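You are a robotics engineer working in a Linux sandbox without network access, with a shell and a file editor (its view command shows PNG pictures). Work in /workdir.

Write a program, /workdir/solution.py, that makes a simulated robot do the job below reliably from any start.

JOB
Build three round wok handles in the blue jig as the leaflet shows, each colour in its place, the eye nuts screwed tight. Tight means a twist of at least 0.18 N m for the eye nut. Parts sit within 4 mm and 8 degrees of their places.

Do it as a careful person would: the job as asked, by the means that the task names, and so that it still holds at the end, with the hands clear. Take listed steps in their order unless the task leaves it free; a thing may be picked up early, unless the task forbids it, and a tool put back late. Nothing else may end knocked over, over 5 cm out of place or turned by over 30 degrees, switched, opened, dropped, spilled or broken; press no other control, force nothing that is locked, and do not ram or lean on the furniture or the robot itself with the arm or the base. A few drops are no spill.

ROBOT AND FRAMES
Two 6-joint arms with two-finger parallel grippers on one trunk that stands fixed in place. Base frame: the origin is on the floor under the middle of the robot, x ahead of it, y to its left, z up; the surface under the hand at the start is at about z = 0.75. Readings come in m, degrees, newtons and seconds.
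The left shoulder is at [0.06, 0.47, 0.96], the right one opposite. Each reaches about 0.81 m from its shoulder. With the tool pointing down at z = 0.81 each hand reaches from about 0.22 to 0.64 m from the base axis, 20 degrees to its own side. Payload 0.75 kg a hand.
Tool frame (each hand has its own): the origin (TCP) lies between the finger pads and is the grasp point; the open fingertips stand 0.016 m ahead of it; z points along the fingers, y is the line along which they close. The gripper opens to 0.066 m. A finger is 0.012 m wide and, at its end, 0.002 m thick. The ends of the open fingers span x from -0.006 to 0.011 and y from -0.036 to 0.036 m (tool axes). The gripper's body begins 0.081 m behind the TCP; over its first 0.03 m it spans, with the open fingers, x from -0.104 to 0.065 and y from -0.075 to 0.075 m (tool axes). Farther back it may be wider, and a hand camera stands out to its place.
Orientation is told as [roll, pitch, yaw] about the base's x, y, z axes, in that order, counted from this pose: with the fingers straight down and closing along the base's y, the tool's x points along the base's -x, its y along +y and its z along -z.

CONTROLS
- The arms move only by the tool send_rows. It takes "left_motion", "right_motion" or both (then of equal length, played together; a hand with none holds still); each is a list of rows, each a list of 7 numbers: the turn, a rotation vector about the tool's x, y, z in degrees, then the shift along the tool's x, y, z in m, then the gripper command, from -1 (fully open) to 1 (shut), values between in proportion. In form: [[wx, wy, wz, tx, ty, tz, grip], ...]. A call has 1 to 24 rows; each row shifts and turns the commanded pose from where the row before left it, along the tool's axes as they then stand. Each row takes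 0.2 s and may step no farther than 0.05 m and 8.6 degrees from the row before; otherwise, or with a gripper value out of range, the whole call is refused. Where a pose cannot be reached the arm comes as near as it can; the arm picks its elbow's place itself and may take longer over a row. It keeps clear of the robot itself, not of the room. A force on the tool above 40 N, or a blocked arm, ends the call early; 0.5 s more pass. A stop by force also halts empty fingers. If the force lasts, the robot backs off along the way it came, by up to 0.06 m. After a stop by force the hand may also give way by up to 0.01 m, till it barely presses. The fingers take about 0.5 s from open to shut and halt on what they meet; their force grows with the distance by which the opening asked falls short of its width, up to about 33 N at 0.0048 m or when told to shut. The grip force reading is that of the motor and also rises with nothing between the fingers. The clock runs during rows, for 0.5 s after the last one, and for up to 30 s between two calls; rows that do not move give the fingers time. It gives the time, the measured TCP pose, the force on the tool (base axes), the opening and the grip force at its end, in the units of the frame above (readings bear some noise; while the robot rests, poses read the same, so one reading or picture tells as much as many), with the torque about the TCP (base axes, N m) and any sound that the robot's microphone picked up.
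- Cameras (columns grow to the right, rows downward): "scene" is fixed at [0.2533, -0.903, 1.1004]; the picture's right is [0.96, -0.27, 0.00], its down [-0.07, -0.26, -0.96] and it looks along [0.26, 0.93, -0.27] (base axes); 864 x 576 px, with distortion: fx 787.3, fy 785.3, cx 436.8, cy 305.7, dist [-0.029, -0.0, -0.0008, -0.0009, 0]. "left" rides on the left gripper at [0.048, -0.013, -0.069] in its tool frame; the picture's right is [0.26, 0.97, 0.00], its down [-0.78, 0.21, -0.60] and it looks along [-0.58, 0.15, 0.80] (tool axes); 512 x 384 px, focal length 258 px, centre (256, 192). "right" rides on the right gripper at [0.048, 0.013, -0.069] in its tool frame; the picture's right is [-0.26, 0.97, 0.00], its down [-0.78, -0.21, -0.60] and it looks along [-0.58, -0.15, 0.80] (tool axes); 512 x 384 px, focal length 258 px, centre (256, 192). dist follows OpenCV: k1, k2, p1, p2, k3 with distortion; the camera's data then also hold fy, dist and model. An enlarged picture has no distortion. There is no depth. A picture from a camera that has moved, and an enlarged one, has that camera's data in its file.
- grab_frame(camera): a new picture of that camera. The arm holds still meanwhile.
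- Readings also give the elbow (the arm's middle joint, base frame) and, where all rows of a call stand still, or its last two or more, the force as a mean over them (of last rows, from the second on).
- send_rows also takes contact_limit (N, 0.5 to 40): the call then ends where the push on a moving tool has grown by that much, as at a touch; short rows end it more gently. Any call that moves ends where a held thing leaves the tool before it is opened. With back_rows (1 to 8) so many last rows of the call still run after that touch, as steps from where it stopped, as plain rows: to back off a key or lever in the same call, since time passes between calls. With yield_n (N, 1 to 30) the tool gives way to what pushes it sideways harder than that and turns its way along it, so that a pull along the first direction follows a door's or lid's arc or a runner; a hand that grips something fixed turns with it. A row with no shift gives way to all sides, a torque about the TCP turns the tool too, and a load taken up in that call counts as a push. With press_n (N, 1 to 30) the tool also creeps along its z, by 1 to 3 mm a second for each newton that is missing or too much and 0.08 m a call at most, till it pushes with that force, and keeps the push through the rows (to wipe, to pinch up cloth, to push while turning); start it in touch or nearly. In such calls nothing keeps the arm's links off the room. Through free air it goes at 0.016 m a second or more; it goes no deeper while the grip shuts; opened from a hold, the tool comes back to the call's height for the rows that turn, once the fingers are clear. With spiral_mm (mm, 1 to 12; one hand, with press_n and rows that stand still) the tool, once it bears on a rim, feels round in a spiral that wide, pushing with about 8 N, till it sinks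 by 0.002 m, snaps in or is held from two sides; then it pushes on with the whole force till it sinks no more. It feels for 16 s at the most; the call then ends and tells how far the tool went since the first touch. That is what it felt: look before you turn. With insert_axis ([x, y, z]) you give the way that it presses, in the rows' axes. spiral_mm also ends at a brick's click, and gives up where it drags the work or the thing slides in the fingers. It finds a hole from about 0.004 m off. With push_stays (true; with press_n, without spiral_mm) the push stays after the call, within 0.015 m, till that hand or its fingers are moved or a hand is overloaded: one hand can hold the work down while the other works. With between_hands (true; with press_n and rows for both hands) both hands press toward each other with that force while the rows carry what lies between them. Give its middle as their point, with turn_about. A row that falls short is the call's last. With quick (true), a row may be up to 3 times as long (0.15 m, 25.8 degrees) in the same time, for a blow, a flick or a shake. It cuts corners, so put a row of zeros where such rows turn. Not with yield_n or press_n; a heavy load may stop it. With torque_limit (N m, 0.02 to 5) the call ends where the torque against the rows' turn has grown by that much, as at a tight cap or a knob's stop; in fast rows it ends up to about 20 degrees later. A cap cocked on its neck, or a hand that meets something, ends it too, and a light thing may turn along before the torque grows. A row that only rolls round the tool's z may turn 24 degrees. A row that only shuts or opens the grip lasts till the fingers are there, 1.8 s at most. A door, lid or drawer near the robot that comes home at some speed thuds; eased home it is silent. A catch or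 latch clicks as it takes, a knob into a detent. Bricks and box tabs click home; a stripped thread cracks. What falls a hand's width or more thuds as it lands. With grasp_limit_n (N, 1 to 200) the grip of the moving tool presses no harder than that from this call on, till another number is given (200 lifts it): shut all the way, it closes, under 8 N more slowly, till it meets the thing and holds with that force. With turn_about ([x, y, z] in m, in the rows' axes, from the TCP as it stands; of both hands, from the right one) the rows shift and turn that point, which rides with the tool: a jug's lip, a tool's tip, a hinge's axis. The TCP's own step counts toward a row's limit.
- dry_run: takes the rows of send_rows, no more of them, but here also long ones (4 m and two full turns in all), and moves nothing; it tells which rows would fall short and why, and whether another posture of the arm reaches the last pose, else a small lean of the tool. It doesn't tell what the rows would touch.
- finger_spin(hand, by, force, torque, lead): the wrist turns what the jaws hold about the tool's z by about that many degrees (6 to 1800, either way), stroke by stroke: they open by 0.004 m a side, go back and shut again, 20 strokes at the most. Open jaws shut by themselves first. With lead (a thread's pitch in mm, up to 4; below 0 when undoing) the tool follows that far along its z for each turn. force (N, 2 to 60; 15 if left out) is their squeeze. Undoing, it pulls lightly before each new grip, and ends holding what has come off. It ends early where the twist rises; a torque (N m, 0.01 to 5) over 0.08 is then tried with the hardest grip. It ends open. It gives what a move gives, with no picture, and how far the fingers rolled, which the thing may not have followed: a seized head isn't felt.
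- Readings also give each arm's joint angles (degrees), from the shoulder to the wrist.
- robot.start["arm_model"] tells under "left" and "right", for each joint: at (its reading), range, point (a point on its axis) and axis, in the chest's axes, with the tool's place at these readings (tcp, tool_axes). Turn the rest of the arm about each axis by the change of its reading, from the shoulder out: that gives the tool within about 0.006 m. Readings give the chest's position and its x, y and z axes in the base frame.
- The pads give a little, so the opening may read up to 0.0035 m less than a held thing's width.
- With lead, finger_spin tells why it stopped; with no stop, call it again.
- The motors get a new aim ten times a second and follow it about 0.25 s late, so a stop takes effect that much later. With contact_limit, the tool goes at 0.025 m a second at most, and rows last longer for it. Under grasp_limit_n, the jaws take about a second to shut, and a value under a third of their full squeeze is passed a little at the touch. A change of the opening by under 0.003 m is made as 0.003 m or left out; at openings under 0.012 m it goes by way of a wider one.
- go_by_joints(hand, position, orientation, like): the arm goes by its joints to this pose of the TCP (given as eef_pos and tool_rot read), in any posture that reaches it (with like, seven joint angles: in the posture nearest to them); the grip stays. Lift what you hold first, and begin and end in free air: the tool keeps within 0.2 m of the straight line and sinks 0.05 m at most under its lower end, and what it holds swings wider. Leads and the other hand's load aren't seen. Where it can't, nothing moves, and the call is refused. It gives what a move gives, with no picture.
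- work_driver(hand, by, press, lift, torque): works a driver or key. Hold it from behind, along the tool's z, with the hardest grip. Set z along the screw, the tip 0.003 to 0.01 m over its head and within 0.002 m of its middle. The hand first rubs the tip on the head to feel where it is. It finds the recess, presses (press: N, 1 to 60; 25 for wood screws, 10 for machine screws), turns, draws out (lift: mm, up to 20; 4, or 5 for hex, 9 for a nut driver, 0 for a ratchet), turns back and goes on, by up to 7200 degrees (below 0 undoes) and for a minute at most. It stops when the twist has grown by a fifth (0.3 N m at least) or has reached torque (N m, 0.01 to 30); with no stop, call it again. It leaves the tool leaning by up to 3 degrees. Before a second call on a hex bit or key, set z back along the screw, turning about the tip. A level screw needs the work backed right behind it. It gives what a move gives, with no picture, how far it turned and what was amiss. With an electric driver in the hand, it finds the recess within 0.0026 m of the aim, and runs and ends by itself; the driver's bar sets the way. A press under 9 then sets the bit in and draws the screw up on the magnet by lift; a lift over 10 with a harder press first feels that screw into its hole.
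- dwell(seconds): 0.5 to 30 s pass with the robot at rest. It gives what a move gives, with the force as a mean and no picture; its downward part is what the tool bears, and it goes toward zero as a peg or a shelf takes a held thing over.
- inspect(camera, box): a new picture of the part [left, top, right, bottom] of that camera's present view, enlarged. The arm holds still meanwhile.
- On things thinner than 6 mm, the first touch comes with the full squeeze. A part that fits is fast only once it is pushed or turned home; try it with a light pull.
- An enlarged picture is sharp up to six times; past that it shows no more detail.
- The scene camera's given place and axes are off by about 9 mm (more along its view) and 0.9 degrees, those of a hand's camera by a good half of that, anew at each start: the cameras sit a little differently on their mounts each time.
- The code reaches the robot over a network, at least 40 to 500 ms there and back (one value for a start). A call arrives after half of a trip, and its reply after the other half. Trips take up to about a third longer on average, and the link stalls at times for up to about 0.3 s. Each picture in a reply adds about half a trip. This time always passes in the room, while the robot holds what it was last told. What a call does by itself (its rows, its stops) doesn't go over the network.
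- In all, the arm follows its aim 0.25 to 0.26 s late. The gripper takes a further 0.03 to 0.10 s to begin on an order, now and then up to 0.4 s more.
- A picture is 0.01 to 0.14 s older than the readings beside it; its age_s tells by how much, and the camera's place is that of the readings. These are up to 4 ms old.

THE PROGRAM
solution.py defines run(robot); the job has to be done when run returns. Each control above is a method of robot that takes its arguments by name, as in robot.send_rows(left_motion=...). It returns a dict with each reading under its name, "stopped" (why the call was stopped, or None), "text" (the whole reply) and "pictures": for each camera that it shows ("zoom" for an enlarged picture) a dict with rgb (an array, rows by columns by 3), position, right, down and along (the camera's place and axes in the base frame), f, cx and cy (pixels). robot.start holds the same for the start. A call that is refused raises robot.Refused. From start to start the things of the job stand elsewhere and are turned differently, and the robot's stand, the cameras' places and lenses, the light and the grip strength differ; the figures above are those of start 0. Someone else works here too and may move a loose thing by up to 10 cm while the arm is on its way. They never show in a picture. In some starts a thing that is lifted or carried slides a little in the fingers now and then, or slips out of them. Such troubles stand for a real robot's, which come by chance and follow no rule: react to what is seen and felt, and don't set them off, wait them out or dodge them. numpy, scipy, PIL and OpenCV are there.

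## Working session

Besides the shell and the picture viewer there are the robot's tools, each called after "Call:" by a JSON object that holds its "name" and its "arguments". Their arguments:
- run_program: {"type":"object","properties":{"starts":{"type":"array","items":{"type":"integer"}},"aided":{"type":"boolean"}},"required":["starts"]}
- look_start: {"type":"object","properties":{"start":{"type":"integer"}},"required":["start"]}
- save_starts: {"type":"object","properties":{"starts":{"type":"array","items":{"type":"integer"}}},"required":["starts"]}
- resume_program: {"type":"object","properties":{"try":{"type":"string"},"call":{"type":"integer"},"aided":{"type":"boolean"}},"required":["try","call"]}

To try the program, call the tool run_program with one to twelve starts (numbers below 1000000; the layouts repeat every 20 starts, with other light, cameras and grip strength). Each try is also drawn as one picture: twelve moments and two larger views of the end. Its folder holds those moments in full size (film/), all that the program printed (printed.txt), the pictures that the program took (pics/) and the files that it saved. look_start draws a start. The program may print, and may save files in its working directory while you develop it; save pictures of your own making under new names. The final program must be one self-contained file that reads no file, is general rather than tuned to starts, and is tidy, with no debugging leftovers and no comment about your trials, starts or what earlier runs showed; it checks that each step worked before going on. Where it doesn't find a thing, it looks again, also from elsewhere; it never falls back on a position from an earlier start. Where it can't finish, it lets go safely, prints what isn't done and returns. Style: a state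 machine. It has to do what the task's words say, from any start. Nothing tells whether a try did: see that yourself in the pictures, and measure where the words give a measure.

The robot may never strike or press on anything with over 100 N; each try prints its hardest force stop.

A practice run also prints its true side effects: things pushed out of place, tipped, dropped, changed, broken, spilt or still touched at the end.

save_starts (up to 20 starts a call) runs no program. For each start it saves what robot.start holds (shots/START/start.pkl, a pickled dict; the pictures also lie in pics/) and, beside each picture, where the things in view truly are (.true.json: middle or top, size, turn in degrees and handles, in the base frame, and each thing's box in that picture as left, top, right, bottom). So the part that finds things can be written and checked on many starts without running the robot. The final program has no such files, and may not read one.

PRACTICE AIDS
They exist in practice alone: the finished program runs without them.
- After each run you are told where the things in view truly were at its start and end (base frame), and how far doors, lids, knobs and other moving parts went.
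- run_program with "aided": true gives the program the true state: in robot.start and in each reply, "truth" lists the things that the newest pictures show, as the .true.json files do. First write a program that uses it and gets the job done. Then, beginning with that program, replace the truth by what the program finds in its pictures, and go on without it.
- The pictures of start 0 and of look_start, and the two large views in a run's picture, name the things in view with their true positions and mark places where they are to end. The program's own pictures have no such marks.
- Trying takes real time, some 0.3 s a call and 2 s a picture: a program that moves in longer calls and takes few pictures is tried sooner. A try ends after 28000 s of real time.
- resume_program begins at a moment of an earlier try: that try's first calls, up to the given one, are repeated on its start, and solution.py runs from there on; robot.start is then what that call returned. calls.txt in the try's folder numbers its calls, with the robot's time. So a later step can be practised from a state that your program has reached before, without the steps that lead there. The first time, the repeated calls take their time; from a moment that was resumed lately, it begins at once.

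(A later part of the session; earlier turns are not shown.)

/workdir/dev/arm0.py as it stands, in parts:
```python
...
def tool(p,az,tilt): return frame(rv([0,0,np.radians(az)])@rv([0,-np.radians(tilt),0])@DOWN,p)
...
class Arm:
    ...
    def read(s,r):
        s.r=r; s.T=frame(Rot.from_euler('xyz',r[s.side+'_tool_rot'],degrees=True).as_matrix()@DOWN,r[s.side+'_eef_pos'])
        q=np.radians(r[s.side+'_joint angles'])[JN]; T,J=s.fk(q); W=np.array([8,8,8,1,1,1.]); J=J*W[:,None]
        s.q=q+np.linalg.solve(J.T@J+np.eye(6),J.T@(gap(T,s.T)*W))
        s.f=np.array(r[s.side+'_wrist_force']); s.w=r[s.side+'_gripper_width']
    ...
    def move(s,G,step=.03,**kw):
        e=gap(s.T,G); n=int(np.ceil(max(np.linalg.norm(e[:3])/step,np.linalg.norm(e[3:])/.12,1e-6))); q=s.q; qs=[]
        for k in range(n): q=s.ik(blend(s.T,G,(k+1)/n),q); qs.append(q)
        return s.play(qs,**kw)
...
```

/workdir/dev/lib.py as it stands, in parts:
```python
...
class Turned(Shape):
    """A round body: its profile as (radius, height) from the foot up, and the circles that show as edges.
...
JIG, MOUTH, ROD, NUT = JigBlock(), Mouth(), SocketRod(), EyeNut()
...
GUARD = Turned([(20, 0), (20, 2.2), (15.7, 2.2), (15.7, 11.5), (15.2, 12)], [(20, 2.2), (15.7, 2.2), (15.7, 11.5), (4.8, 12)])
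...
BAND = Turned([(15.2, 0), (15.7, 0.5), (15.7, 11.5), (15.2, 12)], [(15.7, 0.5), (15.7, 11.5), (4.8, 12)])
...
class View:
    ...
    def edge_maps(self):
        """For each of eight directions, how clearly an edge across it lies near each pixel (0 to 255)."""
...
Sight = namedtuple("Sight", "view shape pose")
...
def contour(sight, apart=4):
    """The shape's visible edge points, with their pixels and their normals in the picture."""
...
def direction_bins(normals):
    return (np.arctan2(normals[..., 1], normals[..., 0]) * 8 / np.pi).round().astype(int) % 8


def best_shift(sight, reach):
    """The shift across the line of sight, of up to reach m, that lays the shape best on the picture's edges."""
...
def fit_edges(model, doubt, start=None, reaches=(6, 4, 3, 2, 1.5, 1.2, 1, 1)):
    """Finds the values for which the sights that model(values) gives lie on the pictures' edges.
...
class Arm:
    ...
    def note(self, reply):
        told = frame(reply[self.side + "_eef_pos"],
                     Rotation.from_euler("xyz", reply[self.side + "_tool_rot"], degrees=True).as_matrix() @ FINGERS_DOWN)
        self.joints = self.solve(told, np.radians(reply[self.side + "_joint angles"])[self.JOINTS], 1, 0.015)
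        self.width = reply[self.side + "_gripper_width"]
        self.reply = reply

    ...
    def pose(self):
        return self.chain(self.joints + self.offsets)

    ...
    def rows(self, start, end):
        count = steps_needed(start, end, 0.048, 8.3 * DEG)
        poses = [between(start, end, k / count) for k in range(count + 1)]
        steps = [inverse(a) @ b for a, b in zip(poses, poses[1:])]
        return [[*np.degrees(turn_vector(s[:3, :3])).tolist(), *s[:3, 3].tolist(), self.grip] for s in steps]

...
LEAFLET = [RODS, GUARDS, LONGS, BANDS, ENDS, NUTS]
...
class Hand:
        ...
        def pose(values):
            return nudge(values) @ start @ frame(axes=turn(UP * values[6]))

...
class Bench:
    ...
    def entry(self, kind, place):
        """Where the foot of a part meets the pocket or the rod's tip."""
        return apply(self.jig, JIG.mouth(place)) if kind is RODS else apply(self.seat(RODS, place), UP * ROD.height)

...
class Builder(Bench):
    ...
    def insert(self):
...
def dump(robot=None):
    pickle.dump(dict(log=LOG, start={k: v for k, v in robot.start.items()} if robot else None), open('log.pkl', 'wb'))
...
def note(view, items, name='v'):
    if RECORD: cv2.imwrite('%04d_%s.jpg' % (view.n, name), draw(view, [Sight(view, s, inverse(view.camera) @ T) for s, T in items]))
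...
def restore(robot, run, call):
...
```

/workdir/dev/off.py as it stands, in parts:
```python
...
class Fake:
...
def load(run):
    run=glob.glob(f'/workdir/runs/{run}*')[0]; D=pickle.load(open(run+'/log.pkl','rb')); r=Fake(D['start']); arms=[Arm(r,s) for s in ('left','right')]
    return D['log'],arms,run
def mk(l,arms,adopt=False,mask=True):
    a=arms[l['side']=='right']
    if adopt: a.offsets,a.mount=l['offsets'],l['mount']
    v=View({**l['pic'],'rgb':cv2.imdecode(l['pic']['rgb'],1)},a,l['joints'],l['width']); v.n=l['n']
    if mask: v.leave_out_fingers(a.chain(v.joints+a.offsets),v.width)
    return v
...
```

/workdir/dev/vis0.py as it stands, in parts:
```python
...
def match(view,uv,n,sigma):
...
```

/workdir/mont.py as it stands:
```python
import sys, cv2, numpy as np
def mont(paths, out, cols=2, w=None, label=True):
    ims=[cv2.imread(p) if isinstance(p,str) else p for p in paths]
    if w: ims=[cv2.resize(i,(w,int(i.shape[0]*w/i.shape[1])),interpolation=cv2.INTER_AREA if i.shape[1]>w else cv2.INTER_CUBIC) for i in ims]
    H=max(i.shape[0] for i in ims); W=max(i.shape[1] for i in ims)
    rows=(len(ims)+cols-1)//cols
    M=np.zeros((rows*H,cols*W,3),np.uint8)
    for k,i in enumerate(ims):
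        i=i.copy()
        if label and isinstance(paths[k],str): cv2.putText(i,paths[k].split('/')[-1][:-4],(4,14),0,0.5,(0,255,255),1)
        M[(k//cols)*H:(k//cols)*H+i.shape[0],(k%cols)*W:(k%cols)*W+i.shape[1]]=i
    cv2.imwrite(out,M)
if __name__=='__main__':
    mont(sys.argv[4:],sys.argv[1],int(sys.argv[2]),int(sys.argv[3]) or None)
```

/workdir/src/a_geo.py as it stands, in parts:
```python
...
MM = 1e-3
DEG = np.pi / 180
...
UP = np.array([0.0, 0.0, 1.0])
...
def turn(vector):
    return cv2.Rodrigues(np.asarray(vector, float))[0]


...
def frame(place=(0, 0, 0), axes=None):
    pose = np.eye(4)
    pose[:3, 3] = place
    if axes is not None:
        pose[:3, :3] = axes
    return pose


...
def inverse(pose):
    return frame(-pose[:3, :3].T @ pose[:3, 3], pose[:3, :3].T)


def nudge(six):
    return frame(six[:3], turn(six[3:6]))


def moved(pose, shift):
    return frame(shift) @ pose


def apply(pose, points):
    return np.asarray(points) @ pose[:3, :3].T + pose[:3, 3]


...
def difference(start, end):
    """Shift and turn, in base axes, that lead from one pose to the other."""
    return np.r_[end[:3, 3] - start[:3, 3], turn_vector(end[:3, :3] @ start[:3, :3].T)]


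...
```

```bash
cd /workdir; cat > dev/t26.py <<'E'
import sys; sys.path.insert(0,'dev')
from off import *
import re,time
def collect():
    C=[]
    for d in sorted(glob.glob('runs/024*'))+glob.glob('runs/022*'):
        run=d[5:]; log,arms,d=load(run+'/'[:0]); 
        if not d.endswith(run): d='/workdir/runs/'+run; D=pickle.load(open(d+'/log.pkl','rb')); log=D['log']
        S=pickle.load(open(d+'/states.pkl','rb')); start=pickle.load(open(d+'/log.pkl','rb'))['start']
        out=open(d+'/out.txt').read(); pics={l['n']:l for l in log if l['kind']=='pic'}; calls={e['n']:e for e in log if e['kind']=='call'}
        gr=[int(m[1]) for m in re.finditer(r'\[(\d+)\]   grip off',out)]
        cnt={}
        for m in re.finditer(r'\[(\d+)\]   in hand',out):
            n=int(m[1]); g=max(x for x in gr if x<n); cnt[g]=cnt.get(g,0)+1
            if cnt[g]>2 or n not in pics: continue
            k=max(k for k in S if k<=g and S[k]['state']=='grasp'); b,_=restore(Fake(start),run,k)
            arm,part=b.move.arm,b.move.part; arm.note(calls[g+1]['r']); prior=inverse(arm.pose)@part.pose; prior[1,3]=0
            arm.note(calls[n-1]['r']); now=arm.pose@prior
            ts=[t for t in calls[n]['r'].get('truth') or [] if part.kind.name in t['name'] and np.linalg.norm(np.array(t['centre'])-apply(now,UP*part.kind.shape.height/2))<.06]
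            arm.robot=None; arm.reply=None
            C.append(dict(run=run,n=n,kind=part.kind.name,col=part.colour,arm=arm.__dict__,pic=pics[n],prior=prior,now=now,truth=ts[:1],lean=b.move.lean))
    pickle.dump(C,open('dev/inhand.pkl','wb')); print(len(C))
collect()
E
time python3 dev/t26.py
```

```text
523
real	0m20.724s
user	0m19.131s
sys	0m0.661s
```

```bash
cd /workdir; cat > dev/t27.py <<'E'
import sys; sys.path.insert(0,'dev')
from off import *
import time
def in_fingers2(view, shape, guess):
    mount, pads = view.arm.mount, np.array([3, 0, 8]) * MM
    doubt = [3 * MM, 0.5 * MM, 3 * MM, 1 * DEG, 2.5 * DEG, 1 * DEG, 2 * DEG if shape is NUT else 1e-5]

    def sight(pose):
        return Sight(view, shape, inverse(mount) @ pose)

    def shifted(pose):
        return moved(pose, mount[:3, :3] @ best_shift(sight(pose), 4 * MM) * (1, 0, 1))

    def rough_evidence(pose):
        _, pixels, normals = contour(sight(pose))
        u, v = pixels.round().astype(int).T
        return np.sum(view.edge_maps()[direction_bins(normals), v, u] / 255 - 0.25)

    def fitted(start):
        def pose(values):
            return nudge(values) @ start @ frame(axes=turn(UP * values[6]))

        fit = fit_edges(lambda values: [sight(pose(values))], doubt, reaches=(5, 4, 3, 2, 1.5, 1.2, 1))
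        support = np.nan_to_num(fit.support[0])
        return pose(fit.values), support, (support - 0.15) * len(contour(sight(pose(fit.values)))[0])

    pose, support, evidence = fitted(shifted(guess))
    first=(support,evidence); alt=None
    if support < 0.65:
        slides = np.arange(0, shape.height - apply(inverse(guess), pads)[2] + 6 * MM, 6 * MM)
        starts = [shifted(frame(pads, turn((0, swing * DEG, 0))) @ moved(guess @ frame(-UP * slide), -pads))
                  for slide in slides for swing in (0, 10, -10, 20, -20, 32, -32)]
        other = max(map(fitted, sorted(starts, key=rough_evidence)[-4:]), key=lambda entry: entry[2])
        alt=other
        if other[1] > support + 0.15 and other[2] > 1.25 * evidence:
            pose, support, _ = other
    return pose, support, first, alt
C=pickle.load(open('dev/inhand.pkl','rb')); t0=time.time(); R={}
for c in C:
    arm=object.__new__(Arm); arm.__dict__.update(c['arm']); v=mk(c['pic'],[arm,arm]); K=next(k for k in LEAFLET if k.name==c['kind'])
    pose,s,first,alt=in_fingers2(v,K.shape,c['prior']); tool=c['now']@inverse(c['prior']); W=tool@pose
    d=difference(c['prior'],pose); e=None
    if c['truth']:
        t=c['truth'][0]; e=np.r_[(apply(W,UP*K.shape.height/2)-t['centre'])*1e3, np.arccos(W[2,2])/DEG, t['tilt']]; R.setdefault(c['kind'],[]).append(np.r_[e,s])
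    if s<0.5 or abs(d[:3]).max()>.007 or abs(d[3:]).max()>5*DEG or (e is not None and (abs(e[:3]).max()>6 or abs(e[3]-e[4])>4)):
        print(c['run'],c['n'],c['col'],c['kind'],'%.0f'%(c['lean']/DEG),(d[:3]*1e3).round(1),(d[3:]/DEG).round(1),'%.2f'%s,'first %.2f %.0f'%first,'alt %.2f %.0f %.0f'%(alt[1],alt[2],difference(c['prior'],alt[0])[4]/DEG) if alt else '', None if e is None else e.round(1))
print(time.time()-t0)
for k,v in R.items(): v=np.array(v); print(k,len(v),v[:,:3].mean(0),v[:,:3].std(0),(v[:,3]-v[:,4]).std().round(1),np.percentile(v[:,5],[0,10,50]))
E
time python3 dev/t27.py
```

```text
024_start15 84 steel flame guard 38 [-0.7  0.1  1.3] [-0.2 -0.6  0.2] 0.69 first 0.69 107  [ 9.6 -2.9 -0.6  0.7  1. ]
024_start15 88 steel flame guard 38 [-0.4  0.1  1.3] [-0.2 -0.5  0.2] 0.73 first 0.73 118  [ 8.8 -3.2  0.1  0.1  1. ]
024_start15 103 black long grip 22 [ 1.4  0.2 -4.2] [-0.2  2.   0.1] 0.96 first 0.96 91  [ 6.4 -3.3  2.9  2.9  1. ]
024_start15 124 steel socket rod 38 [-1.7  0.6  3.1] [-0.2 -0.8  0.2] 0.78 first 0.78 110  [ 9.9 -3.9 -1.7  0.7  0. ]
024_start15 128 steel socket rod 38 [-1.6  0.2  3. ] [-0.1 -0.7  0. ] 0.81 first 0.81 116  [ 8.3 -2.4 -1.7  0.5  1. ]
024_start15 156 steel socket rod 26 [-0.8 -0.6  1.4] [ 0.2 -0.7  0. ] 0.73 first 0.73 125  [ 8.4 -2.1 -1.   0.3  1. ]
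024_start15 160 steel socket rod 26 [-0.8 -0.4  1.5] [ 0.1 -0.6 -0. ] 0.79 first 0.79 137  [ 8.5 -2.  -0.4  0.1  1. ]
024_start15 192 steel socket rod 38 [-0.1  0.7  2.5] [-0.1  0.   0. ] 0.80 first 0.80 112  [10.  -3.2 -1.4  0.3  0. ]
024_start15 196 steel socket rod 38 [0.3 0.4 3.2] [-0.1 -0.1 -0.1] 0.80 first 0.80 109  [ 8.9 -2.3 -1.6  0.3  0. ]
024_start15 220 steel socket rod 34 [-2.  0.  3.] [ 0.3 -0.9  0.2] 0.74 first 0.74 115  [ 9.4 -2.9 -1.3  0.5  0. ]
024_start15 223 steel socket rod 34 [-1.9  0.   3.2] [ 0.3 -0.7  0.2] 0.79 first 0.79 126  [ 9.8 -2.1 -0.3  0.4  0. ]
024_start15 245 steel flame guard 30 [ 2.   0.  -1.4] [ 0.1 -0.7 -0.1] 0.68 first 0.68 134  [ 9.7 -1.8  0.2  0.3  1. ]
024_start15 250 steel flame guard 30 [ 2.   0.  -1.3] [ 0.  -0.8 -0. ] 0.70 first 0.70 138  [ 7.6 -2.9  0.1  0.2  1. ]
024_start15 271 steel flame guard 42 [-1.5  0.1  1.3] [ 0.  -0.7 -0.1] 0.72 first 0.72 109  [ 9.1 -3.1 -0.3  0.6  0. ]
024_start15 274 steel flame guard 42 [-1.2  0.   1.4] [ 0.1 -0.6 -0.1] 0.70 first 0.70 108  [ 8.9 -1.8 -1.3  0.2  0. ]
024_start15 298 steel flame guard 26 [-0.9  0.1  0.8] [-0.1 -0.8  0.1] 0.73 first 0.73 123  [ 9.4 -3.1 -1.4  0.5  0. ]
024_start15 301 steel flame guard 26 [-0.9  0.1  0.8] [-0.1 -0.8  0. ] 0.69 first 0.69 114  [ 9.2 -2.2 -0.5  0.3  1. ]
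024_start16 314 steel flame guard 26 [ 0.  -0.2  1.3] [ 0.2  1.7 -0.1] 0.44 first 0.44 65 alt 0.46 70 5 [-3.9  3.5  0.1  2.5  0. ]
024_start17 235 steel flame guard 42 [-4.1  0.5  1. ] [-0.2 -4.1 -0. ] 0.44 first 0.44 59 alt 0.46 61 -8 [-0.9 -4.   2.1  3.3  1. ]
024_start17 239 steel flame guard 42 [-4.8  0.6 -2.1] [-0.  -9.4 -0.3] 0.46 first 0.24 22 alt 0.46 60 -9 [-3.2 -2.5  6.1  2.7  7. ]
024_start18 87 steel socket rod 38 [-0.6  0.2  4.8] [-0.1 -0.6  0. ] 0.76 first 0.76 104  [ 0.2  7.  -3.2  0.1  0. ]
024_start18 118 steel socket rod 26 [-3.  -0.2  1.4] [ 0.1 -0.1 -0.1] 0.75 first 0.75 80  [4.5 6.3 0.4 1.  1. ]
024_start18 122 steel socket rod 26 [-3.6 -0.   1.9] [-0.  -1.3  0. ] 0.70 first 0.70 75  [ 5.3  6.8 -0.4  1.3  2. ]
024_start18 148 steel socket rod 38 [-1.3  0.9  4.5] [-0.4 -0.7  0.1] 0.73 first 0.73 102  [ 0.3  6.6 -2.2  0.4  1. ]
024_start18 174 steel socket rod 30 [-0.9  0.3  3.2] [-0.1 -0.2  0. ] 0.61 first 0.61 93 alt 0.61 94 -0 [ 1.7  6.1 -2.3  0.7  0. ]
024_start18 244 steel flame guard 38 [-0.1 -0.2  2. ] [ 0.6 -0.6 -0.6] 0.69 first 0.69 115  [ 0.4  6.9 -1.9  1.1  1. ]
024_start18 247 steel flame guard 38 [-0.2 -0.1  2.3] [ 0.5 -0.8 -0.5] 0.69 first 0.69 115  [ 3.8  6.1 -1.1  0.2  1. ]
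024_start18 270 steel flame guard 26 [-0.4 -0.   2.2] [-0.  -0.5  0. ] 0.65 first 0.65 112  [ 2.6  6.4 -1.8  0.3  1. ]
024_start18 290 black long grip 30 [-0.9  0.5 -5.4] [-0.5  2.4  0.3] 0.95 first 0.95 97  [3.9 6.4 3.7 3.  1. ]
024_start18 316 green long grip 30 [ 0.2  0.6 -3.4] [-0.6  2.5  0.3] 0.91 first 0.91 97  [6.1 8.1 3.1 3.3 1. ]
024_start18 340 beech long grip 46 [-0.1  0.5 -5.4] [-0.5  1.8  0.5] 0.80 first 0.80 86  [5.8 8.5 3.8 1.6 0. ]
024_start18 419 white grip band 38 [-0.1  0.   1.5] [-0.  -0.4  0. ] 0.77 first 0.77 81  [ 3.   6.7 -1.2  0.6  1. ]
024_start18 461 beech grip end 22 [-0.4 -0.  -0.7] [-0.7  1.1  0.3] 0.64 first 0.64 112 alt 0.64 112 1 [ 6.2  6.4 -0.3  1.4  1. ]
024_start18 464 beech grip end 22 [-0.4  0.1 -0.6] [-1.   1.1  0.4] 0.65 first 0.65 114 alt 0.65 114 1 [4.9 6.1 0.9 0.3 1. ]
024_start18 482 black grip end 30 [-0.9 -0.1  0.5] [-0.2  0.6  0.1] 0.64 first 0.64 116 alt 0.64 116 1 [ 6.8  7.3 -0.5  1.   0. ]
024_start18 504 green grip end 46 [ 0.1 -0.1 -1.9] [-0.1 -0.4  0.2] 0.65 first 0.65 124  [8.  5.1 0.8 0.3 0. ]
024_start18 508 green grip end 46 [-0.1  0.  -1.5] [-0.2 -0.4  0.3] 0.65 first 0.65 123  [ 3.5  6.6 -0.   0.3  0. ]
024_start19 207 steel socket rod 30 [ 5.5  0.4 12. ] [ 0.  -0.1 -0. ] 0.71 first 0.46 70 alt 0.71 109 -0 [-3.  -0.6  0.2  1.2  0. ]
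024_start19 210 steel socket rod 30 [ 5.3  0.2 12. ] [ 0.2 -0.4  0.1] 0.79 first 0.53 86 alt 0.79 126 -0 [-3.  -1.5  0.8  0.2  1. ]
024_start19 342 steel flame guard 26 [ 0.2  0.  -0.9] [ 0.1  2.2 -0.1] 0.45 first 0.45 64 alt 0.46 67 4 [-3.8 -0.4  1.   2.9  1. ]
024_start19 391 green long grip 30 [-0.   0.1 -2.1] [-0.   2.5 -0. ] 0.95 first 0.95 90  [ 50.4 -11.8  28.4   3.7   0. ]
024_start19 414 beech long grip 46 [-1.   0.3 -1.5] [-0.2  1.   0.2] 0.81 first 0.81 81  [-6.1  0.2  1.4  1.6  0. ]
024_start21 305 steel flame guard 22 [-0.3  0.1 -0.3] [ 0.1 -0.9 -0. ] 0.73 first 0.73 136  [-6.2  4.8  0.3  0.8  0. ]
024_start21 387 steel flame guard 26 [-1.   0.1 -1.1] [-0.2  1.7  0.1] 0.43 first 0.43 62 alt 0.43 62 2 [-5.9  4.4  0.8  1.7  0. ]
024_start21 438 green long grip 30 [ 0.7  0.6 -0.7] [-0.6  1.8  0.4] 0.83 first 0.83 71  [-6.3  1.9  2.   0.6  1. ]
024_start21 459 beech long grip 46 [-1.5  0.3  2.2] [-0.2  0.5  0.2] 0.80 first 0.80 73  [-6.9  7.6 -0.6  1.3  1. ]
024_start21 463 beech long grip 46 [-1.5  0.2  2.7] [-0.1  0.3  0.1] 0.79 first 0.79 72  [-8.5  1.8  1.9  0.5  0. ]
024_start21 632 green grip end 42 [-0.9 -0.   4.7] [ 0.1 -0.  -0.1] 0.72 first 0.72 123  [-6.   3.1 -0.8  0.2  1. ]
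024_start22 308 black long grip 26 [10.7 -0.4 26.4] [ 0.2 -1.3 -0.1] 0.62 first 0.27 15 alt 0.62 102 -1 [ 1.6  0.7 -0.5  0.1  0. ]
024_start22 311 black long grip 26 [11.4 -0.1 25.8] [ 0.1 -0.7 -0. ] 0.70 first 0.33 22 alt 0.70 118 -1 [ 0.9 -0.4 -0.6 14.4 15. ]
024_start22 355 black long grip 22 [-13.1  -0.6  14.7] [  0.5 -20.3  -0.1] 0.35 first 0.13 -2 alt 0.35 31 -20 [ -0.4  -3.4 -11.7  19.8   1. ]
024_start22 358 black long grip 22 [-9.5 -0.   0.2] [  0.1 -10.3  -0. ] 0.46 first 0.17 2 alt 0.46 37 -10 [-3.6 -3.2  2.2 11.9  2. ]
024_start23 276 steel flame guard 26 [ 0.3 -0.1 -2.1] [ 0.2  2.1 -0.1] 0.43 first 0.43 56 alt 0.43 56 2 [ 0.5 -2.1  0.8  2.8  1. ]
024_start25 304 green long grip 34 [-0.1  0.2  0.4] [-0.3  1.6  0.2] 0.92 first 0.92 81  [-6.5 -4.8 -0.8  2.4  1. ]
024_start25 330 beech long grip 42 [-0.3  0.6  2.1] [-0.4  0.7  0.3] 0.86 first 0.86 78  [-6.  -7.8 -1.9  1.   1. ]
024_start25 495 green grip end 42 [-1.  -0.2  5.2] [ 0.1  0.3 -0. ] 0.78 first 0.60 88 alt 0.78 123 0 [-7.1 -2.3 -3.8  0.4  0. ]
024_start28 87 beech grip end 30 [ 1.4 -0.1 -3.4] [ 0.4 -0.4 -0.2] 0.69 first 0.69 109  [ 9.6 -5.5  2.2  0.5  0. ]
024_start28 91 beech grip end 30 [ 1.4 -0.  -3.5] [ 0.2 -0.4 -0.1] 0.66 first 0.66 105  [10.3 -1.  -0.4  0.6  0. ]
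024_start28 109 steel socket rod 38 [-2.1  0.5  2. ] [-0.2 -1.5  0.1] 0.78 first 0.78 88  [13.  -6.5 -0.7  0.6  1. ]
024_start28 113 steel socket rod 38 [-2.   0.2  1.9] [-0.  -1.6 -0. ] 0.81 first 0.81 92  [10.4 -5.4 -1.8  0.2  1. ]
024_start28 139 steel socket rod 26 [-1.5 -0.1  0.4] [ 0.1 -0.7 -0. ] 0.64 first 0.64 103 alt 0.64 103 -1 [11.6 -2.9  0.2  0.9  1. ]
024_start28 143 steel socket rod 26 [-1.5  0.1  0.2] [-0.1 -0.8  0.1] 0.69 first 0.69 115  [10.  -3.   1.6  0.4  2. ]
024_start28 167 steel socket rod 38 [-1.5  0.2  2. ] [ 0.  -0.9 -0. ] 0.82 first 0.82 89  [12.5 -6.1 -1.2  0.5  1. ]
024_start28 171 steel socket rod 38 [-1.5  0.2  2.4] [-0.  -1.4  0. ] 0.81 first 0.81 89  [10.5 -5.8 -2.   0.5  1. ]
024_start28 218 steel socket rod 34 [-1.2 -0.2  2. ] [ 0.3 -1.7 -0.3] 0.80 first 0.80 98  [12.  -5.8 -0.7  0.5  1. ]
024_start28 222 steel socket rod 34 [-1.3  0.1  2.5] [ 0.2 -1.9 -0.2] 0.86 first 0.86 105  [11.5 -4.5 -1.8  0.2  1. ]
024_start28 244 steel flame guard 22 [ 0.2  0.1 -0.9] [-0.3 -1.   0.1] 0.70 first 0.70 136  [12.2 -4.8 -0.3  0.4  1. ]
024_start28 248 steel flame guard 22 [ 0.2  0.  -0.9] [-0.3 -0.9  0.1] 0.75 first 0.75 148  [10.5 -2.  -1.7  0.2  1. ]
024_start28 265 steel flame guard 26 [ 0.4 -0.1 -0. ] [ 0.5 -1.1 -0.2] 0.68 first 0.68 122  [11.9 -1.6 -1.   0.9  1. ]
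024_start28 268 steel flame guard 26 [ 0.4 -0.2  0.1] [ 0.5 -1.1 -0.3] 0.67 first 0.67 117  [ 9.  -4.2  1.5  0.2  1. ]
024_start28 289 steel flame guard 42 [ 0.1  0.1 -0.9] [-0.  -0.4  0. ] 0.71 first 0.71 139  [11.8 -4.7  0.7  0.3  1. ]
024_start28 292 steel flame guard 42 [ 0.5 -0.  -0.8] [ 0.1 -0.4 -0.1] 0.65 first 0.65 124 alt 0.65 124 -0 [ 9.1 -5.5 -1.2  0.1  1. ]
024_start28 315 steel flame guard 46 [ 0.1  0.2 -0.3] [-0.4 -0.7  0.4] 0.65 first 0.65 128 alt 0.65 128 -1 [10.1 -6.  -0.8  0.5  0. ]
024_start28 318 steel flame guard 46 [ 0.5  0.1 -0.6] [-0.2 -0.8  0.2] 0.67 first 0.67 135  [ 9.9 -5.  -1.1  0.4  1. ]
024_start28 339 black long grip 22 [ 0.9  0.  -7. ] [-0.   1.7  0. ] 0.95 first 0.95 81  [ 6.8 -6.6  6.   3.   1. ]
024_start28 342 black long grip 22 [ 0.9  0.1 -7.1] [-0.   1.6  0. ] 0.95 first 0.95 81  [ 7.  -3.9  4.3  0.5  3. ]
024_start28 361 green long grip 34 [ 1.6 -0.1 -1.6] [ 0.3  0.7 -0.2] 0.58 first 0.58 48 alt 0.58 48 1 [ 9.5 -5.9  0.1  1.4  1. ]
024_start28 365 green long grip 34 [ 1.3 -0.  -0.9] [ 0.2 -0.6 -0.1] 0.53 first 0.53 42 alt 0.61 51 9 [12.2 -0.  -3.3  1.4  1. ]
024_start28 390 beech long grip 50 [1.7 0.1 2.2] [ 0.  -0.8 -0.1] 0.46 first 0.46 38 alt 0.52 46 -9 [18.2 -4.3 -3.2  0.3  0. ]
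024_start28 394 beech long grip 50 [2.6 0.2 0.1] [-0.   0.1 -0.1] 0.36 first 0.36 27 alt 0.35 37 -20 [17.8  1.5 -7.3 10.2  9. ]
024_start28 428 yellow grip band 22 [ 0.6  0.2 -0. ] [-0.9 -1.2  0.4] 0.84 first 0.84 110  [11.4 -3.4  0.   1.2  0. ]
024_start28 431 yellow grip band 22 [0.6 0.2 0. ] [-0.8 -1.1  0.3] 0.83 first 0.83 110  [10.2 -2.4 -2.3  0.1  1. ]
024_start28 445 yellow grip band 22 [ 0.3 -0.2  0.8] [ 0.6 -1.3 -0.2] 0.77 first 0.77 93  [12.3 -0.5 -1.7  1.   0. ]
024_start28 448 yellow grip band 22 [ 0.3 -0.2  0.7] [ 0.4 -1.6 -0.2] 0.74 first 0.74 89  [ 9.4 -4.2  1.4  0.2  2. ]
024_start28 471 white grip band 42 [0.  0.  0.1] [-0.1 -0.5  0.1] 0.87 first 0.87 99  [11.3 -3.1  0.2  0.5  0. ]
024_start28 474 white grip band 42 [0.4 0.1 0. ] [-0.2 -0.2  0.2] 0.78 first 0.78 88  [ 9.5 -5.1 -1.4  0.3  1. ]
024_start28 493 red grip band 26 [ 0.1  0.2 -0.3] [-0.7 -1.3  0.3] 0.87 first 0.87 108  [10.8 -4.7 -0.1  0.8  1. ]
024_start28 496 red grip band 26 [ 0.1  0.2 -0.2] [-0.6 -1.2  0.3] 0.84 first 0.84 105  [10.5 -5.  -0.8  0.1  1. ]
024_start28 519 beech grip end 22 [ 2.3 -0.2 -0.6] [ 0.2  0.3 -0.1] 0.71 first 0.71 111  [ 9.7 -0.4 -0.5  0.4  0. ]
024_start28 522 beech grip end 22 [ 2.3 -0.3 -0.5] [ 0.2  0.3 -0.1] 0.71 first 0.71 112  [ 8.7 -4.2  0.9  0.2  1. ]
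024_start28 544 black grip end 30 [ 1.4  0.  -4.7] [ 0.2 -0.5 -0.1] 0.68 first 0.68 112  [ 7.2 -6.2  2.4  0.4  0. ]
024_start28 548 black grip end 30 [ 1.4 -0.  -4.7] [ 0.3 -0.3 -0.2] 0.69 first 0.69 113  [10.3 -3.3  0.3  0.2  1. ]
024_start28 569 green grip end 46 [-0.2  0.3 -1.6] [-0.3 -0.1  0.2] 0.43 first 0.43 58 alt 0.43 58 -0 [7.4 1.4 1.5 0.5 0. ]
024_start28 572 green grip end 46 [ 0.7  0.3 -1.2] [-0.3  3.7  0.2] 0.50 first 0.50 74 alt 0.50 74 4 [15.7  1.4 -0.6  3.5  0. ]
024_start28 592 chrome eye nut 16 [ 1.  -0.1 -0.1] [ 0.5 -0.4  1.3] 0.62 first 0.62 84 alt 0.62 84 -0 [ 8.6 -2.  -1.2  0.2  1. ]
024_start28 595 chrome eye nut 16 [ 0.2 -0.1  1.1] [ 0.2 -1.4  0.8] 0.63 first 0.63 85 alt 0.63 85 -1 [ 9.5 -3.1  0.1  0.7  2. ]
024_start32 393 black long grip 42 [ 0.4  0.3 -2.5] [-0.2  1.5  0.1] 0.85 first 0.85 82  [-6.7 -0.9  0.7  2.6  1. ]
024_start32 396 black long grip 42 [ 0.4  0.3 -2.6] [-0.2  1.3  0.1] 0.89 first 0.89 87  [-7.   0.2  0.8  0.5  2. ]
024_start32 417 green long grip 22 [ 1.6  0.3 -3.7] [-0.1  1.5  0. ] 0.96 first 0.96 84  [-6.4  0.8  2.6  2.3  1. ]
024_start32 440 beech long grip 34 [ 1.4  0.4 -3.6] [-0.2  2.5  0.1] 0.93 first 0.93 85  [-6.8 -0.3  1.4  3.2  1. ]
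022_start9 89 steel socket rod 38 [-0.7  0.4  1.2] [-0.2 -0.5  0.2] 0.72 first 0.72 97  [ 7.5 -5.2 -1.   0.3  0. ]
022_start9 166 steel socket rod 26 [-2.6  0.3  1.7] [0.1 0.  0.5] 0.70 first 0.70 124  [ 6.3 -2.8 -0.7  0.7  1. ]
022_start9 237 steel socket rod 38 [-1.2  0.   0.8] [ 0.  -0.4 -0.1] 0.76 first 0.76 110  [ 7.  -4.4  0.2  0.2  0. ]
022_start9 370 steel flame guard 22 [ 0.8  0.1 -0.8] [-0.3 -0.6  0.1] 0.74 first 0.74 137  [ 7.4 -4.4  0.1  0.5  0. ]
022_start9 389 steel flame guard 22 [-1.4 -0.1 -0.6] [ 0.1 -0.4 -0. ] 0.68 first 0.68 108  [ 6.3 -0.5  1.1  0.7  1. ]
022_start9 426 steel flame guard 38 [-0.   0.2 -0.6] [-0.3 -0.8  0.2] 0.74 first 0.74 134  [ 7.  -3.4  0.3  0.4  0. ]
022_start9 618 yellow grip band 22 [-1.9 -0.2  0. ] [ 0.5 -0.7 -0.2] 0.82 first 0.82 92  [ 6.5 -0.5  0.1  1.3  1. ]
022_start9 622 yellow grip band 22 [-2.  -0.2  0.1] [ 0.3 -0.9 -0.1] 0.81 first 0.81 90  [ 6.2 -3.7 -0.7  0.1  1. ]
022_start9 662 white grip band 38 [ 0.3 -0.1 -1. ] [ 0.1 -0.8 -0. ] 0.86 first 0.86 97  [ 7.9 -1.7 -0.2  0.9  0. ]
022_start9 756 black grip end 30 [-2.1 -0.   2.7] [ 0.1  0.4 -0.1] 0.79 first 0.79 123  [ 6.5 -3.6  0.2  0.2  1. ]
022_start9 791 green grip end 42 [-0.8 -0.1  1.1] [ 0.2 -0.2 -0.1] 0.81 first 0.81 133  [ 7.5 -3.5 -0.1  0.6  1. ]
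022_start0 154 steel socket rod 26 [-3.4 -0.   2.2] [ 0.2 -1.  -0.1] 0.62 first 0.62 109 alt 0.62 109 -1 [ 6.6  4.6 -0.5  0.1  2. ]
022_start0 923 beech grip end 26 [-0.1 -0.1  1.3] [ 0.2  0.8 -0.1] 0.73 first 0.73 115  [ 6.2  5.4 -0.5  1.   1. ]
022_start0 927 beech grip end 26 [-0.2 -0.2  1.3] [ 0.3  0.8 -0.1] 0.70 first 0.70 110  [ 6.   3.4 -0.7  0.3  1. ]
022_start0 955 black grip end 30 [-0.7  0.2  0.3] [-0.5 -0.3  0.3] 0.75 first 0.75 124  [ 5.9  6.4 -0.5  0.9  0. ]
022_start0 988 green grip end 46 [-0.1  0.2  0.3] [-0.2  1.8  0.2] 0.61 first 0.61 100 alt 0.61 100 2 [ 6.7  4.5 -1.2  2.   0. ]
022_start0 1130 chrome eye nut 28 [-0.2  0.7  0.8] [-0.7  0.7  0.3] 0.59 first 0.59 79 alt 0.59 79 1 [ 6.   5.5 -0.6  1.   3. ]
022_start0 1134 chrome eye nut 28 [-1.   0.   2.4] [-0.2 -0.4 -0.2] 0.58 first 0.58 79 alt 0.58 79 -0 [ 6.2  4.9 -2.5  1.4  1. ]
74.81717109680176
flame guard 106 [ 1.03  0.08 -0.08] [4.99 2.96 1.13] 0.8 [0.43 0.65 0.7 ]
socket rod 108 [ 1.82  0.   -0.86] [4.81 3.17 0.94] 0.7 [0.61 0.67 0.76]
long grip 77 [ 0.7  -0.49  1.85] [7.89 3.9  3.86] 2.9 [0.35 0.69 0.88]
grip end 78 [ 1.09  0.45 -0.53] [4.91 3.16 1.14] 0.8 [0.43 0.62 0.7 ]
grip band 98 [ 0.69  0.28 -0.36] [4.54 2.67 0.95] 1.0 [0.59 0.74 0.82]
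eye nut 22 [ 1.59  0.08 -1.73] [4.35 2.67 1.21] 0.7 [0.53 0.56 0.59]
real	1m15.250s
user	1m10.865s
sys	0m3.692s
```

```bash
cd /workdir; python3 mont.py v/a.png 3 512 runs/024_start16/0314_v.jpg runs/024_start17/0235_v.jpg runs/024_start17/0239_v.jpg runs/024_start21/0387_v.jpg runs/024_start28/0394_v.jpg runs/024_start22/0346_v.jpg
```

```text
(no output)
```

View /workdir/v/a.png

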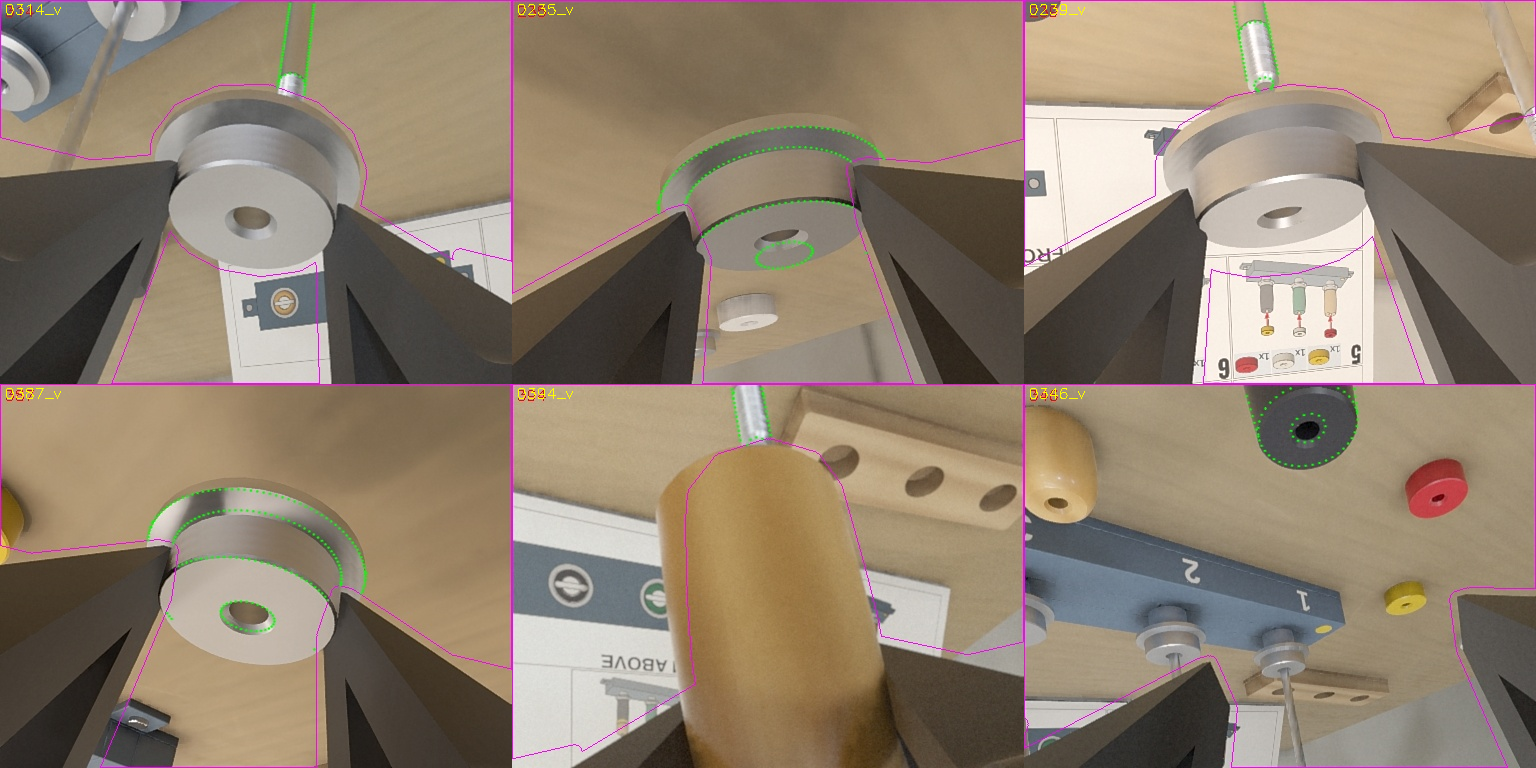

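```bash
cd /workdir; python3 - <<'E'
import sys; sys.path.insert(0,'dev')
from off import *
log,arms,d=load('024_start22'); a=arms[1]
for l in log:
    if l['kind']=='call' and 335<=l['n']<=352 and l['name']=='send_rows' and 'right_motion' in l['kw']:
        r=l['r']; rows=np.array(l['kw']['right_motion']); print(l['n'], len(rows), (rows[:,3:6].sum(0)*1e3).round(), rows[-1,6].round(2), r['right_eef_pos'], r['right_tool_rot'], r['right_wrist_force'], r['right_gripper_width'], (r['stopped'] or '')[:30])
E
grep -h "STOP" runs/02[2-5]*/out.txt | sed 's/.*hand): //' | cut -c1-90 | sort | uniq -c
```

```text
335 5 [17.  1.  4.] 1.0 [0.3189, -0.1062, 0.8137] [-1.1, -43.4, 53.7] [4.0, 3.8, 32.7] 0.0292 
337 5 [ 7. -1.  4.] 1.0 [0.3188, -0.106, 0.814] [-0.2, -43.6, 53.0] [-2.0, -1.3, -1.1] 0.0292 stopped in row 3 (right hand):
338 5 [-0. -1.  1.] 1.0 [0.3189, -0.1055, 0.8147] [-0.1, -43.8, 53.1] [-0.9, 0.3, 5.9] 0.0292 
339 5 [ 9. -2.  4.] 1.0 [0.3205, -0.1053, 0.814] [0.4, -44.4, 52.2] [-0.9, -2.0, 16.0] 0.0292 
340 5 [ 9. -0.  3.] 1.0 [0.322, -0.1042, 0.8135] [0.5, -45.1, 51.6] [3.4, 1.3, 21.7] 0.0292 
341 5 [10. -0.  1.] 1.0 [0.322, -0.1043, 0.8134] [0.4, -45.1, 51.6] [-1.0, -4.8, 24.9] 0.0292 
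342 15 [17. -0.  8.] 1.0 [0.3217, -0.1036, 0.8133] [0.2, -45.2, 51.8] [-2.7, -2.0, 0.2] 0.0292 stopped in row 5 (right hand):
343 2 [0. 0. 0.] -0.36 [0.3214, -0.1035, 0.8131] [0.2, -45.2, 52.0] [-3.6, -2.0, -1.1] 0.045 
344 8 [-18.   0. -59.] -0.36 [0.3048, -0.1276, 0.8653] [0.7, -47.6, 51.2] [3.2, 3.1, -4.2] 0.045 
345 22 [-33.   4.  50.] -0.36 [0.3013, -0.1315, 0.909] [0.9, -46.8, 51.8] [-5.0, 3.7, -6.4] 0.045 
347 12 [28.  6. 99.] -0.36 [0.3034, -0.1305, 0.9113] [1.0, -46.7, 51.2] [-8.0, -10.4, 1.8] 0.045 
348 9 [ 34.   7. 106.] -0.36 [0.3166, -0.0978, 0.7968] [1.8, -19.6, 52.7] [-2.7, -2.6, -0.5] 0.045 
349 5 [-4.  0. -5.] -0.36 [0.3192, -0.0955, 0.8012] [1.7, -20.7, 52.6] [5.2, 6.7, -2.5] 0.045 
350 5 [ 1.  1. -2.] -0.36 [0.3184, -0.0952, 0.8043] [1.9, -21.3, 52.5] [5.3, 7.6, -1.4] 0.045 
351 5 [ 2. -1. 11.] -0.36 [0.3176, -0.0955, 0.7938] [2.0, -20.7, 52.7] [-2.3, -1.2, 0.6] 0.045 
352 5 [-3. -1.  1.] -0.36 [0.3206, -0.0941, 0.7934] [1.8, -20.7, 52.3] [-5.0, -7.4, -1.6] 0.045 
      9 the force on the tool passed its limit at 40 N (the readings are from after the stop); the
      1 the force on the tool passed its limit at 41 N (the readings are from after the stop); the
     26 the held thing left the tool; the commanded pose is now the measured one
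     24 the torque grew by the amount asked; the commanded pose is now the measured one
```

```bash
cd /workdir; python3 - <<'E'
import sys; sys.path.insert(0,'dev')
from off import *
import re, collections
log,arms,d=load('024_start22'); a=arms[1]
print(np.degrees(a.limits))
for l in log:
    if l['kind']=='call' and l['n'] in (344,345,347):
        t=l['r']['text']; print(l['n'], l['r']['right_joint angles'], l['r']['right_elbow'], t[t.index('chest axes'):][60:600])
cnt=collections.Counter()
for f in sorted(glob.glob('runs/02[2-5]*/log.pkl')):
    for l in pickle.load(open(f,'rb'))['log']:
        if l['kind']=='call':
            for line in l['r']['text'].split('\n'):
                if not re.match(r'(clock|left_|right_|chest)',line): cnt[re.sub(r'[-\d.]+','#',line)[:150]]+=1
for k,v in cnt.most_common(30): print(v,k)
E
```

```text
[[-175.  175.]
 [-104.   70.]
 [   2.  178.]
 [-175.  175.]
 [-105.  126.]
 [-175.  175.]]
344 [55.7, 8.7, 0.0, 137.0, -168.8, 13.4, 172.0] [0.1189, -0.384, 1.248] 0]]
stops so far: 2, the hardest at 40 N
345 [55.3, 0.1, 0.0, 135.4, -142.5, 2.8, 144.9] [0.094, -0.4209, 1.26] 0]]
stops so far: 2, the hardest at 40 N
347 [55.3, 0.1, 0.0, 134.8, -127.8, 2.5, 130.6] [0.094, -0.4209, 1.26] 0]]
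stops so far: 2, the hardest at 40 N
6079 right joints allow a turn about the tool's z of: [#, #]
3565 left joints allow a turn about the tool's z of: [#, #]
2117 # times; it has an f, cx and cy of its own
947 taken
735 stops so far: #, the hardest at # N
23 stopped in row # (right hand): the held thing left the tool; the commanded pose is now the measured one
22 stopped in row # (right hand): the torque grew by the amount asked; the commanded pose is now the measured one
15 right hand out of reach, approached as far as the arm can: row # (row #: joint # at its end (# is at the shoulder); short by # m and # degrees)
10 stopped in row # (right hand): the force on the tool passed its limit at # N (the readings are from after the stop); the commanded pose is now the mea
6 right hand out of reach, approached as far as the arm can: row # (row #: the arm can't take that pose from this posture; short by # m and # degrees)
3 stopped in row # (left hand): the held thing left the tool; the commanded pose is now the measured one
2 stopped in row # (left hand): the torque grew by the amount asked; the commanded pose is now the measured one
2 left hand out of reach, approached as far as the arm can: row # (row #: joint # at its end (# is at the shoulder); short by # m and # degrees)
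2 heard: thud
1 right hand out of reach, approached as far as the arm can: row # (row #: the arm is stretched; short by # m and # degrees)
1 right hand out of reach, approached as far as the arm can: row # (row #: joint #, # at its end (# is at the shoulder); short by # m and # degrees)
```

```bash
cd /workdir; python3 - <<'E'
import pickle,glob,re
for f in sorted(glob.glob('runs/02[2-5]*/log.pkl')):
    S=pickle.load(open(f.replace('log.pkl','states.pkl'),'rb')); o=[]
    for l in pickle.load(open(f,'rb'))['log']:
        if l['kind']=='call':
            for line in l['r']['text'].split('\n'):
                if 'out of reach' in line:
                    k=max(k for k in S if k<l['n']); side=line.split()[0]
                    o.append('%d %s %s %s'%(l['n'],S[k]['state'],re.sub(r'.*\(row \d+: ','',line).replace(' at its end (1 is at the shoulder)','')[:60],[round(x) for x in l['r'][side+'_joint angles']]))
    if o: print(f[5:16],*o[:4],len(o),sep='\n   ')
E
```

```text
022_start0/
   1160 screw the arm can't take that pose from this posture; short by 0.0 [41, 40, 0, 55, 3, 60, 153]
   1255 finish joint 6; short by 0.004 m and 2.0 degrees) [46, 30, 0, 60, -3, 71, -175]
   1256 finish joint 6; short by 0.009 m and 6.0 degrees) [46, 30, 0, 60, -3, 71, -175]
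   3
022_start9/
   916 screw the arm can't take that pose from this posture; short by 0.0 [38, 35, 0, 61, 3, 72, 30]
   1026 approach joint 6; short by 0.006 m and 4.0 degrees) [38, 12, 0, 87, 1, 58, 175]
   1027 approach joint 6; short by 0.007 m and 6.0 degrees) [38, 12, 0, 87, 1, 58, 175]
   3Traceback (most recent call last):
  File "<stdin>", line 3, in <module>
FileNotFoundError: [Errno 2] No such file or directory: 'runs/023_start0/states.pkl'
```

```bash
cd /workdir; python3 - <<'E'
import pickle,glob,re
for f in sorted(glob.glob('runs/02[45]*/log.pkl')):
    S=pickle.load(open(f.replace('log.pkl','states.pkl'),'rb')); o=[]
    for l in pickle.load(open(f,'rb'))['log']:
        if l['kind']=='call':
            for line in l['r']['text'].split('\n'):
                if 'out of reach' in line:
                    k=max(k for k in S if k<l['n']); side=line.split()[0]
                    o.append('%d %s %s %s'%(l['n'],S[k]['state'],re.sub(r'.*\(row \d+: ','',line).replace(' at its end (1 is at the shoulder)','')[:50],[round(x) for x in l['r'][side+'_joint angles']]))
            if l['r'].get('stopped') and 'force' in l['r']['stopped']:
                k=max(k for k in S if k<l['n']); o.append('%d %s FORCE'%(l['n'],S[k]['state']))
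    if o: print(f[5:16],*o[:5],len(o),sep=' | ')
E
```

```text
024_start17 | 802 tighten the arm is stretched; short by 0.0 m and 3.0 degre [42, 46, 0, 42, 8, 74, 33] | 822 set_down joint 2; short by 0.005 m and 1.0 degrees) [66, 70, 0, 24, -9, 108, -27] | 823 set_down joint 2; short by 0.005 m and 1.0 degrees) [66, 70, 0, 26, -9, 107, -26] | 824 set_down joint 2; short by 0.005 m and 1.0 degrees) [66, 70, 0, 26, -9, 107, -26] | 825 set_down joint 2; short by 0.006 m and 1.0 degrees) [66, 70, 0, 26, -9, 107, -26] | 6
024_start18 | 592 align joint 5; short by 0.006 m and 0.0 degrees) [40, 62, 0, 14, -4, 125, -17] | 1
024_start22 | 330 carry the arm can't take that pose from this posture; sh [55, 8, 0, 128, -26, 4, 27] | 332 carry the arm can't take that pose from this posture; sh [55, 10, 0, 128, -59, 3, 61] | 337 set_down FORCE | 338 set_down joint 4, 6; short by 0.003 m and 1.0 degrees) [55, 21, 0, 130, -173, 14, 175] | 339 set_down joint 6; short by 0.003 m and 1.0 degrees) [55, 21, 0, 130, -174, 15, 176] | 9
025_start22 | 837 set_down joint 2; short by 0.006 m and 1.0 degrees) [65, 70, 0, 25, -7, 108, -26] | 838 set_down joint 2; short by 0.007 m and 1.0 degrees) [65, 70, 0, 25, -7, 108, -26] | 839 set_down joint 2; short by 0.005 m and 1.0 degrees) [65, 70, 0, 26, -8, 108, -26] | 840 set_down joint 2; short by 0.006 m and 1.0 degrees) [65, 70, 0, 26, -8, 107, -26] | 843 set_down joint 2; short by 0.01 m and 0.0 degrees) [65, 70, 0, 28, -8, 107, -26] | 5
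```

```bash
cd /workdir; cp -r src src_bak3; cat > dev/t28.py <<'E'
import sys; sys.path.insert(0,'dev')
exec(open('dev/t27.py').read().split("C=pickle")[0])
C=pickle.load(open('dev/inhand.pkl','rb'))
G={'old':GUARD,
'rim':Turned([(20, 0), (20, 2.2), (15.7, 2.2), (15.7, 11.5)], [(20, 2.2), (15.7, 2.2), (15.7, 11.5), (4.8, 12)]),
'rim+foot':Turned([(20, 0), (20, 2.2), (15.7, 2.2), (15.7, 11.5)], [(20,0),(20, 2.2), (15.7, 2.2), (15.7, 11.5), (4.8, 12)]),
'rim-hole':Turned([(20, 0), (20, 2.2), (15.7, 2.2), (15.7, 11.5)], [(20, 2.2), (15.7, 2.2), (15.7, 11.5)])}
B={'old':BAND,'rim':Turned([(15.2, 0), (15.7, 0.5), (15.7, 11.5)], [(15.7, 0.5), (15.7, 11.5), (4.8, 12)])}
for kind,M in (('flame guard',G),('grip band',B)):
  for name,shape in M.items():
    R=[]
    for c in C:
        if c['kind']!=kind: continue
        arm=object.__new__(Arm); arm.__dict__.update(c['arm']); v=mk(c['pic'],[arm,arm])
        pose,s,first,alt=in_fingers2(v,shape,c['prior']); d=difference(c['prior'],pose); R.append([s,d[4]/DEG,d[0]*1e3,d[2]*1e3])
    R=np.array(R); print(kind,name,np.percentile(R[:,0],[0,10,50]),'swing',R[:,1].mean().round(2),R[:,1].std().round(2),abs(R[:,1]).max().round(1),R[:,2:].mean(0),R[:,2:].std(0))
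E
time python3 dev/t28.py
```

```text
flame guard old [0.43 0.65 0.7 ] swing -0.62 1.1 9.4 [-0.39 -0.01] [1.16 1.23]
flame guard rim [0.28 0.66 0.72] swing -0.77 0.49 1.8 [-0.38 -0.09] [1.01 1.23]
flame guard rim+foot [0.29 0.69 0.73] swing -0.83 0.32 1.7 [-0.4  -0.02] [1.09 1.31]
flame guard rim-hole [0.3  0.47 0.69] swing -0.37 1.11 8.7 [-0.47 -0.16] [1.08 1.21]
grip band old [0.59 0.74 0.82] swing -0.67 0.92 2.8 [-0.29  0.19] [1.15 1.05]
grip band rim [0.56 0.76 0.84] swing -0.75 0.63 2.3 [-0.31  0.25] [1.12 1.08]
real	1m9.024s
user	1m7.723s
sys	0m2.561s
```

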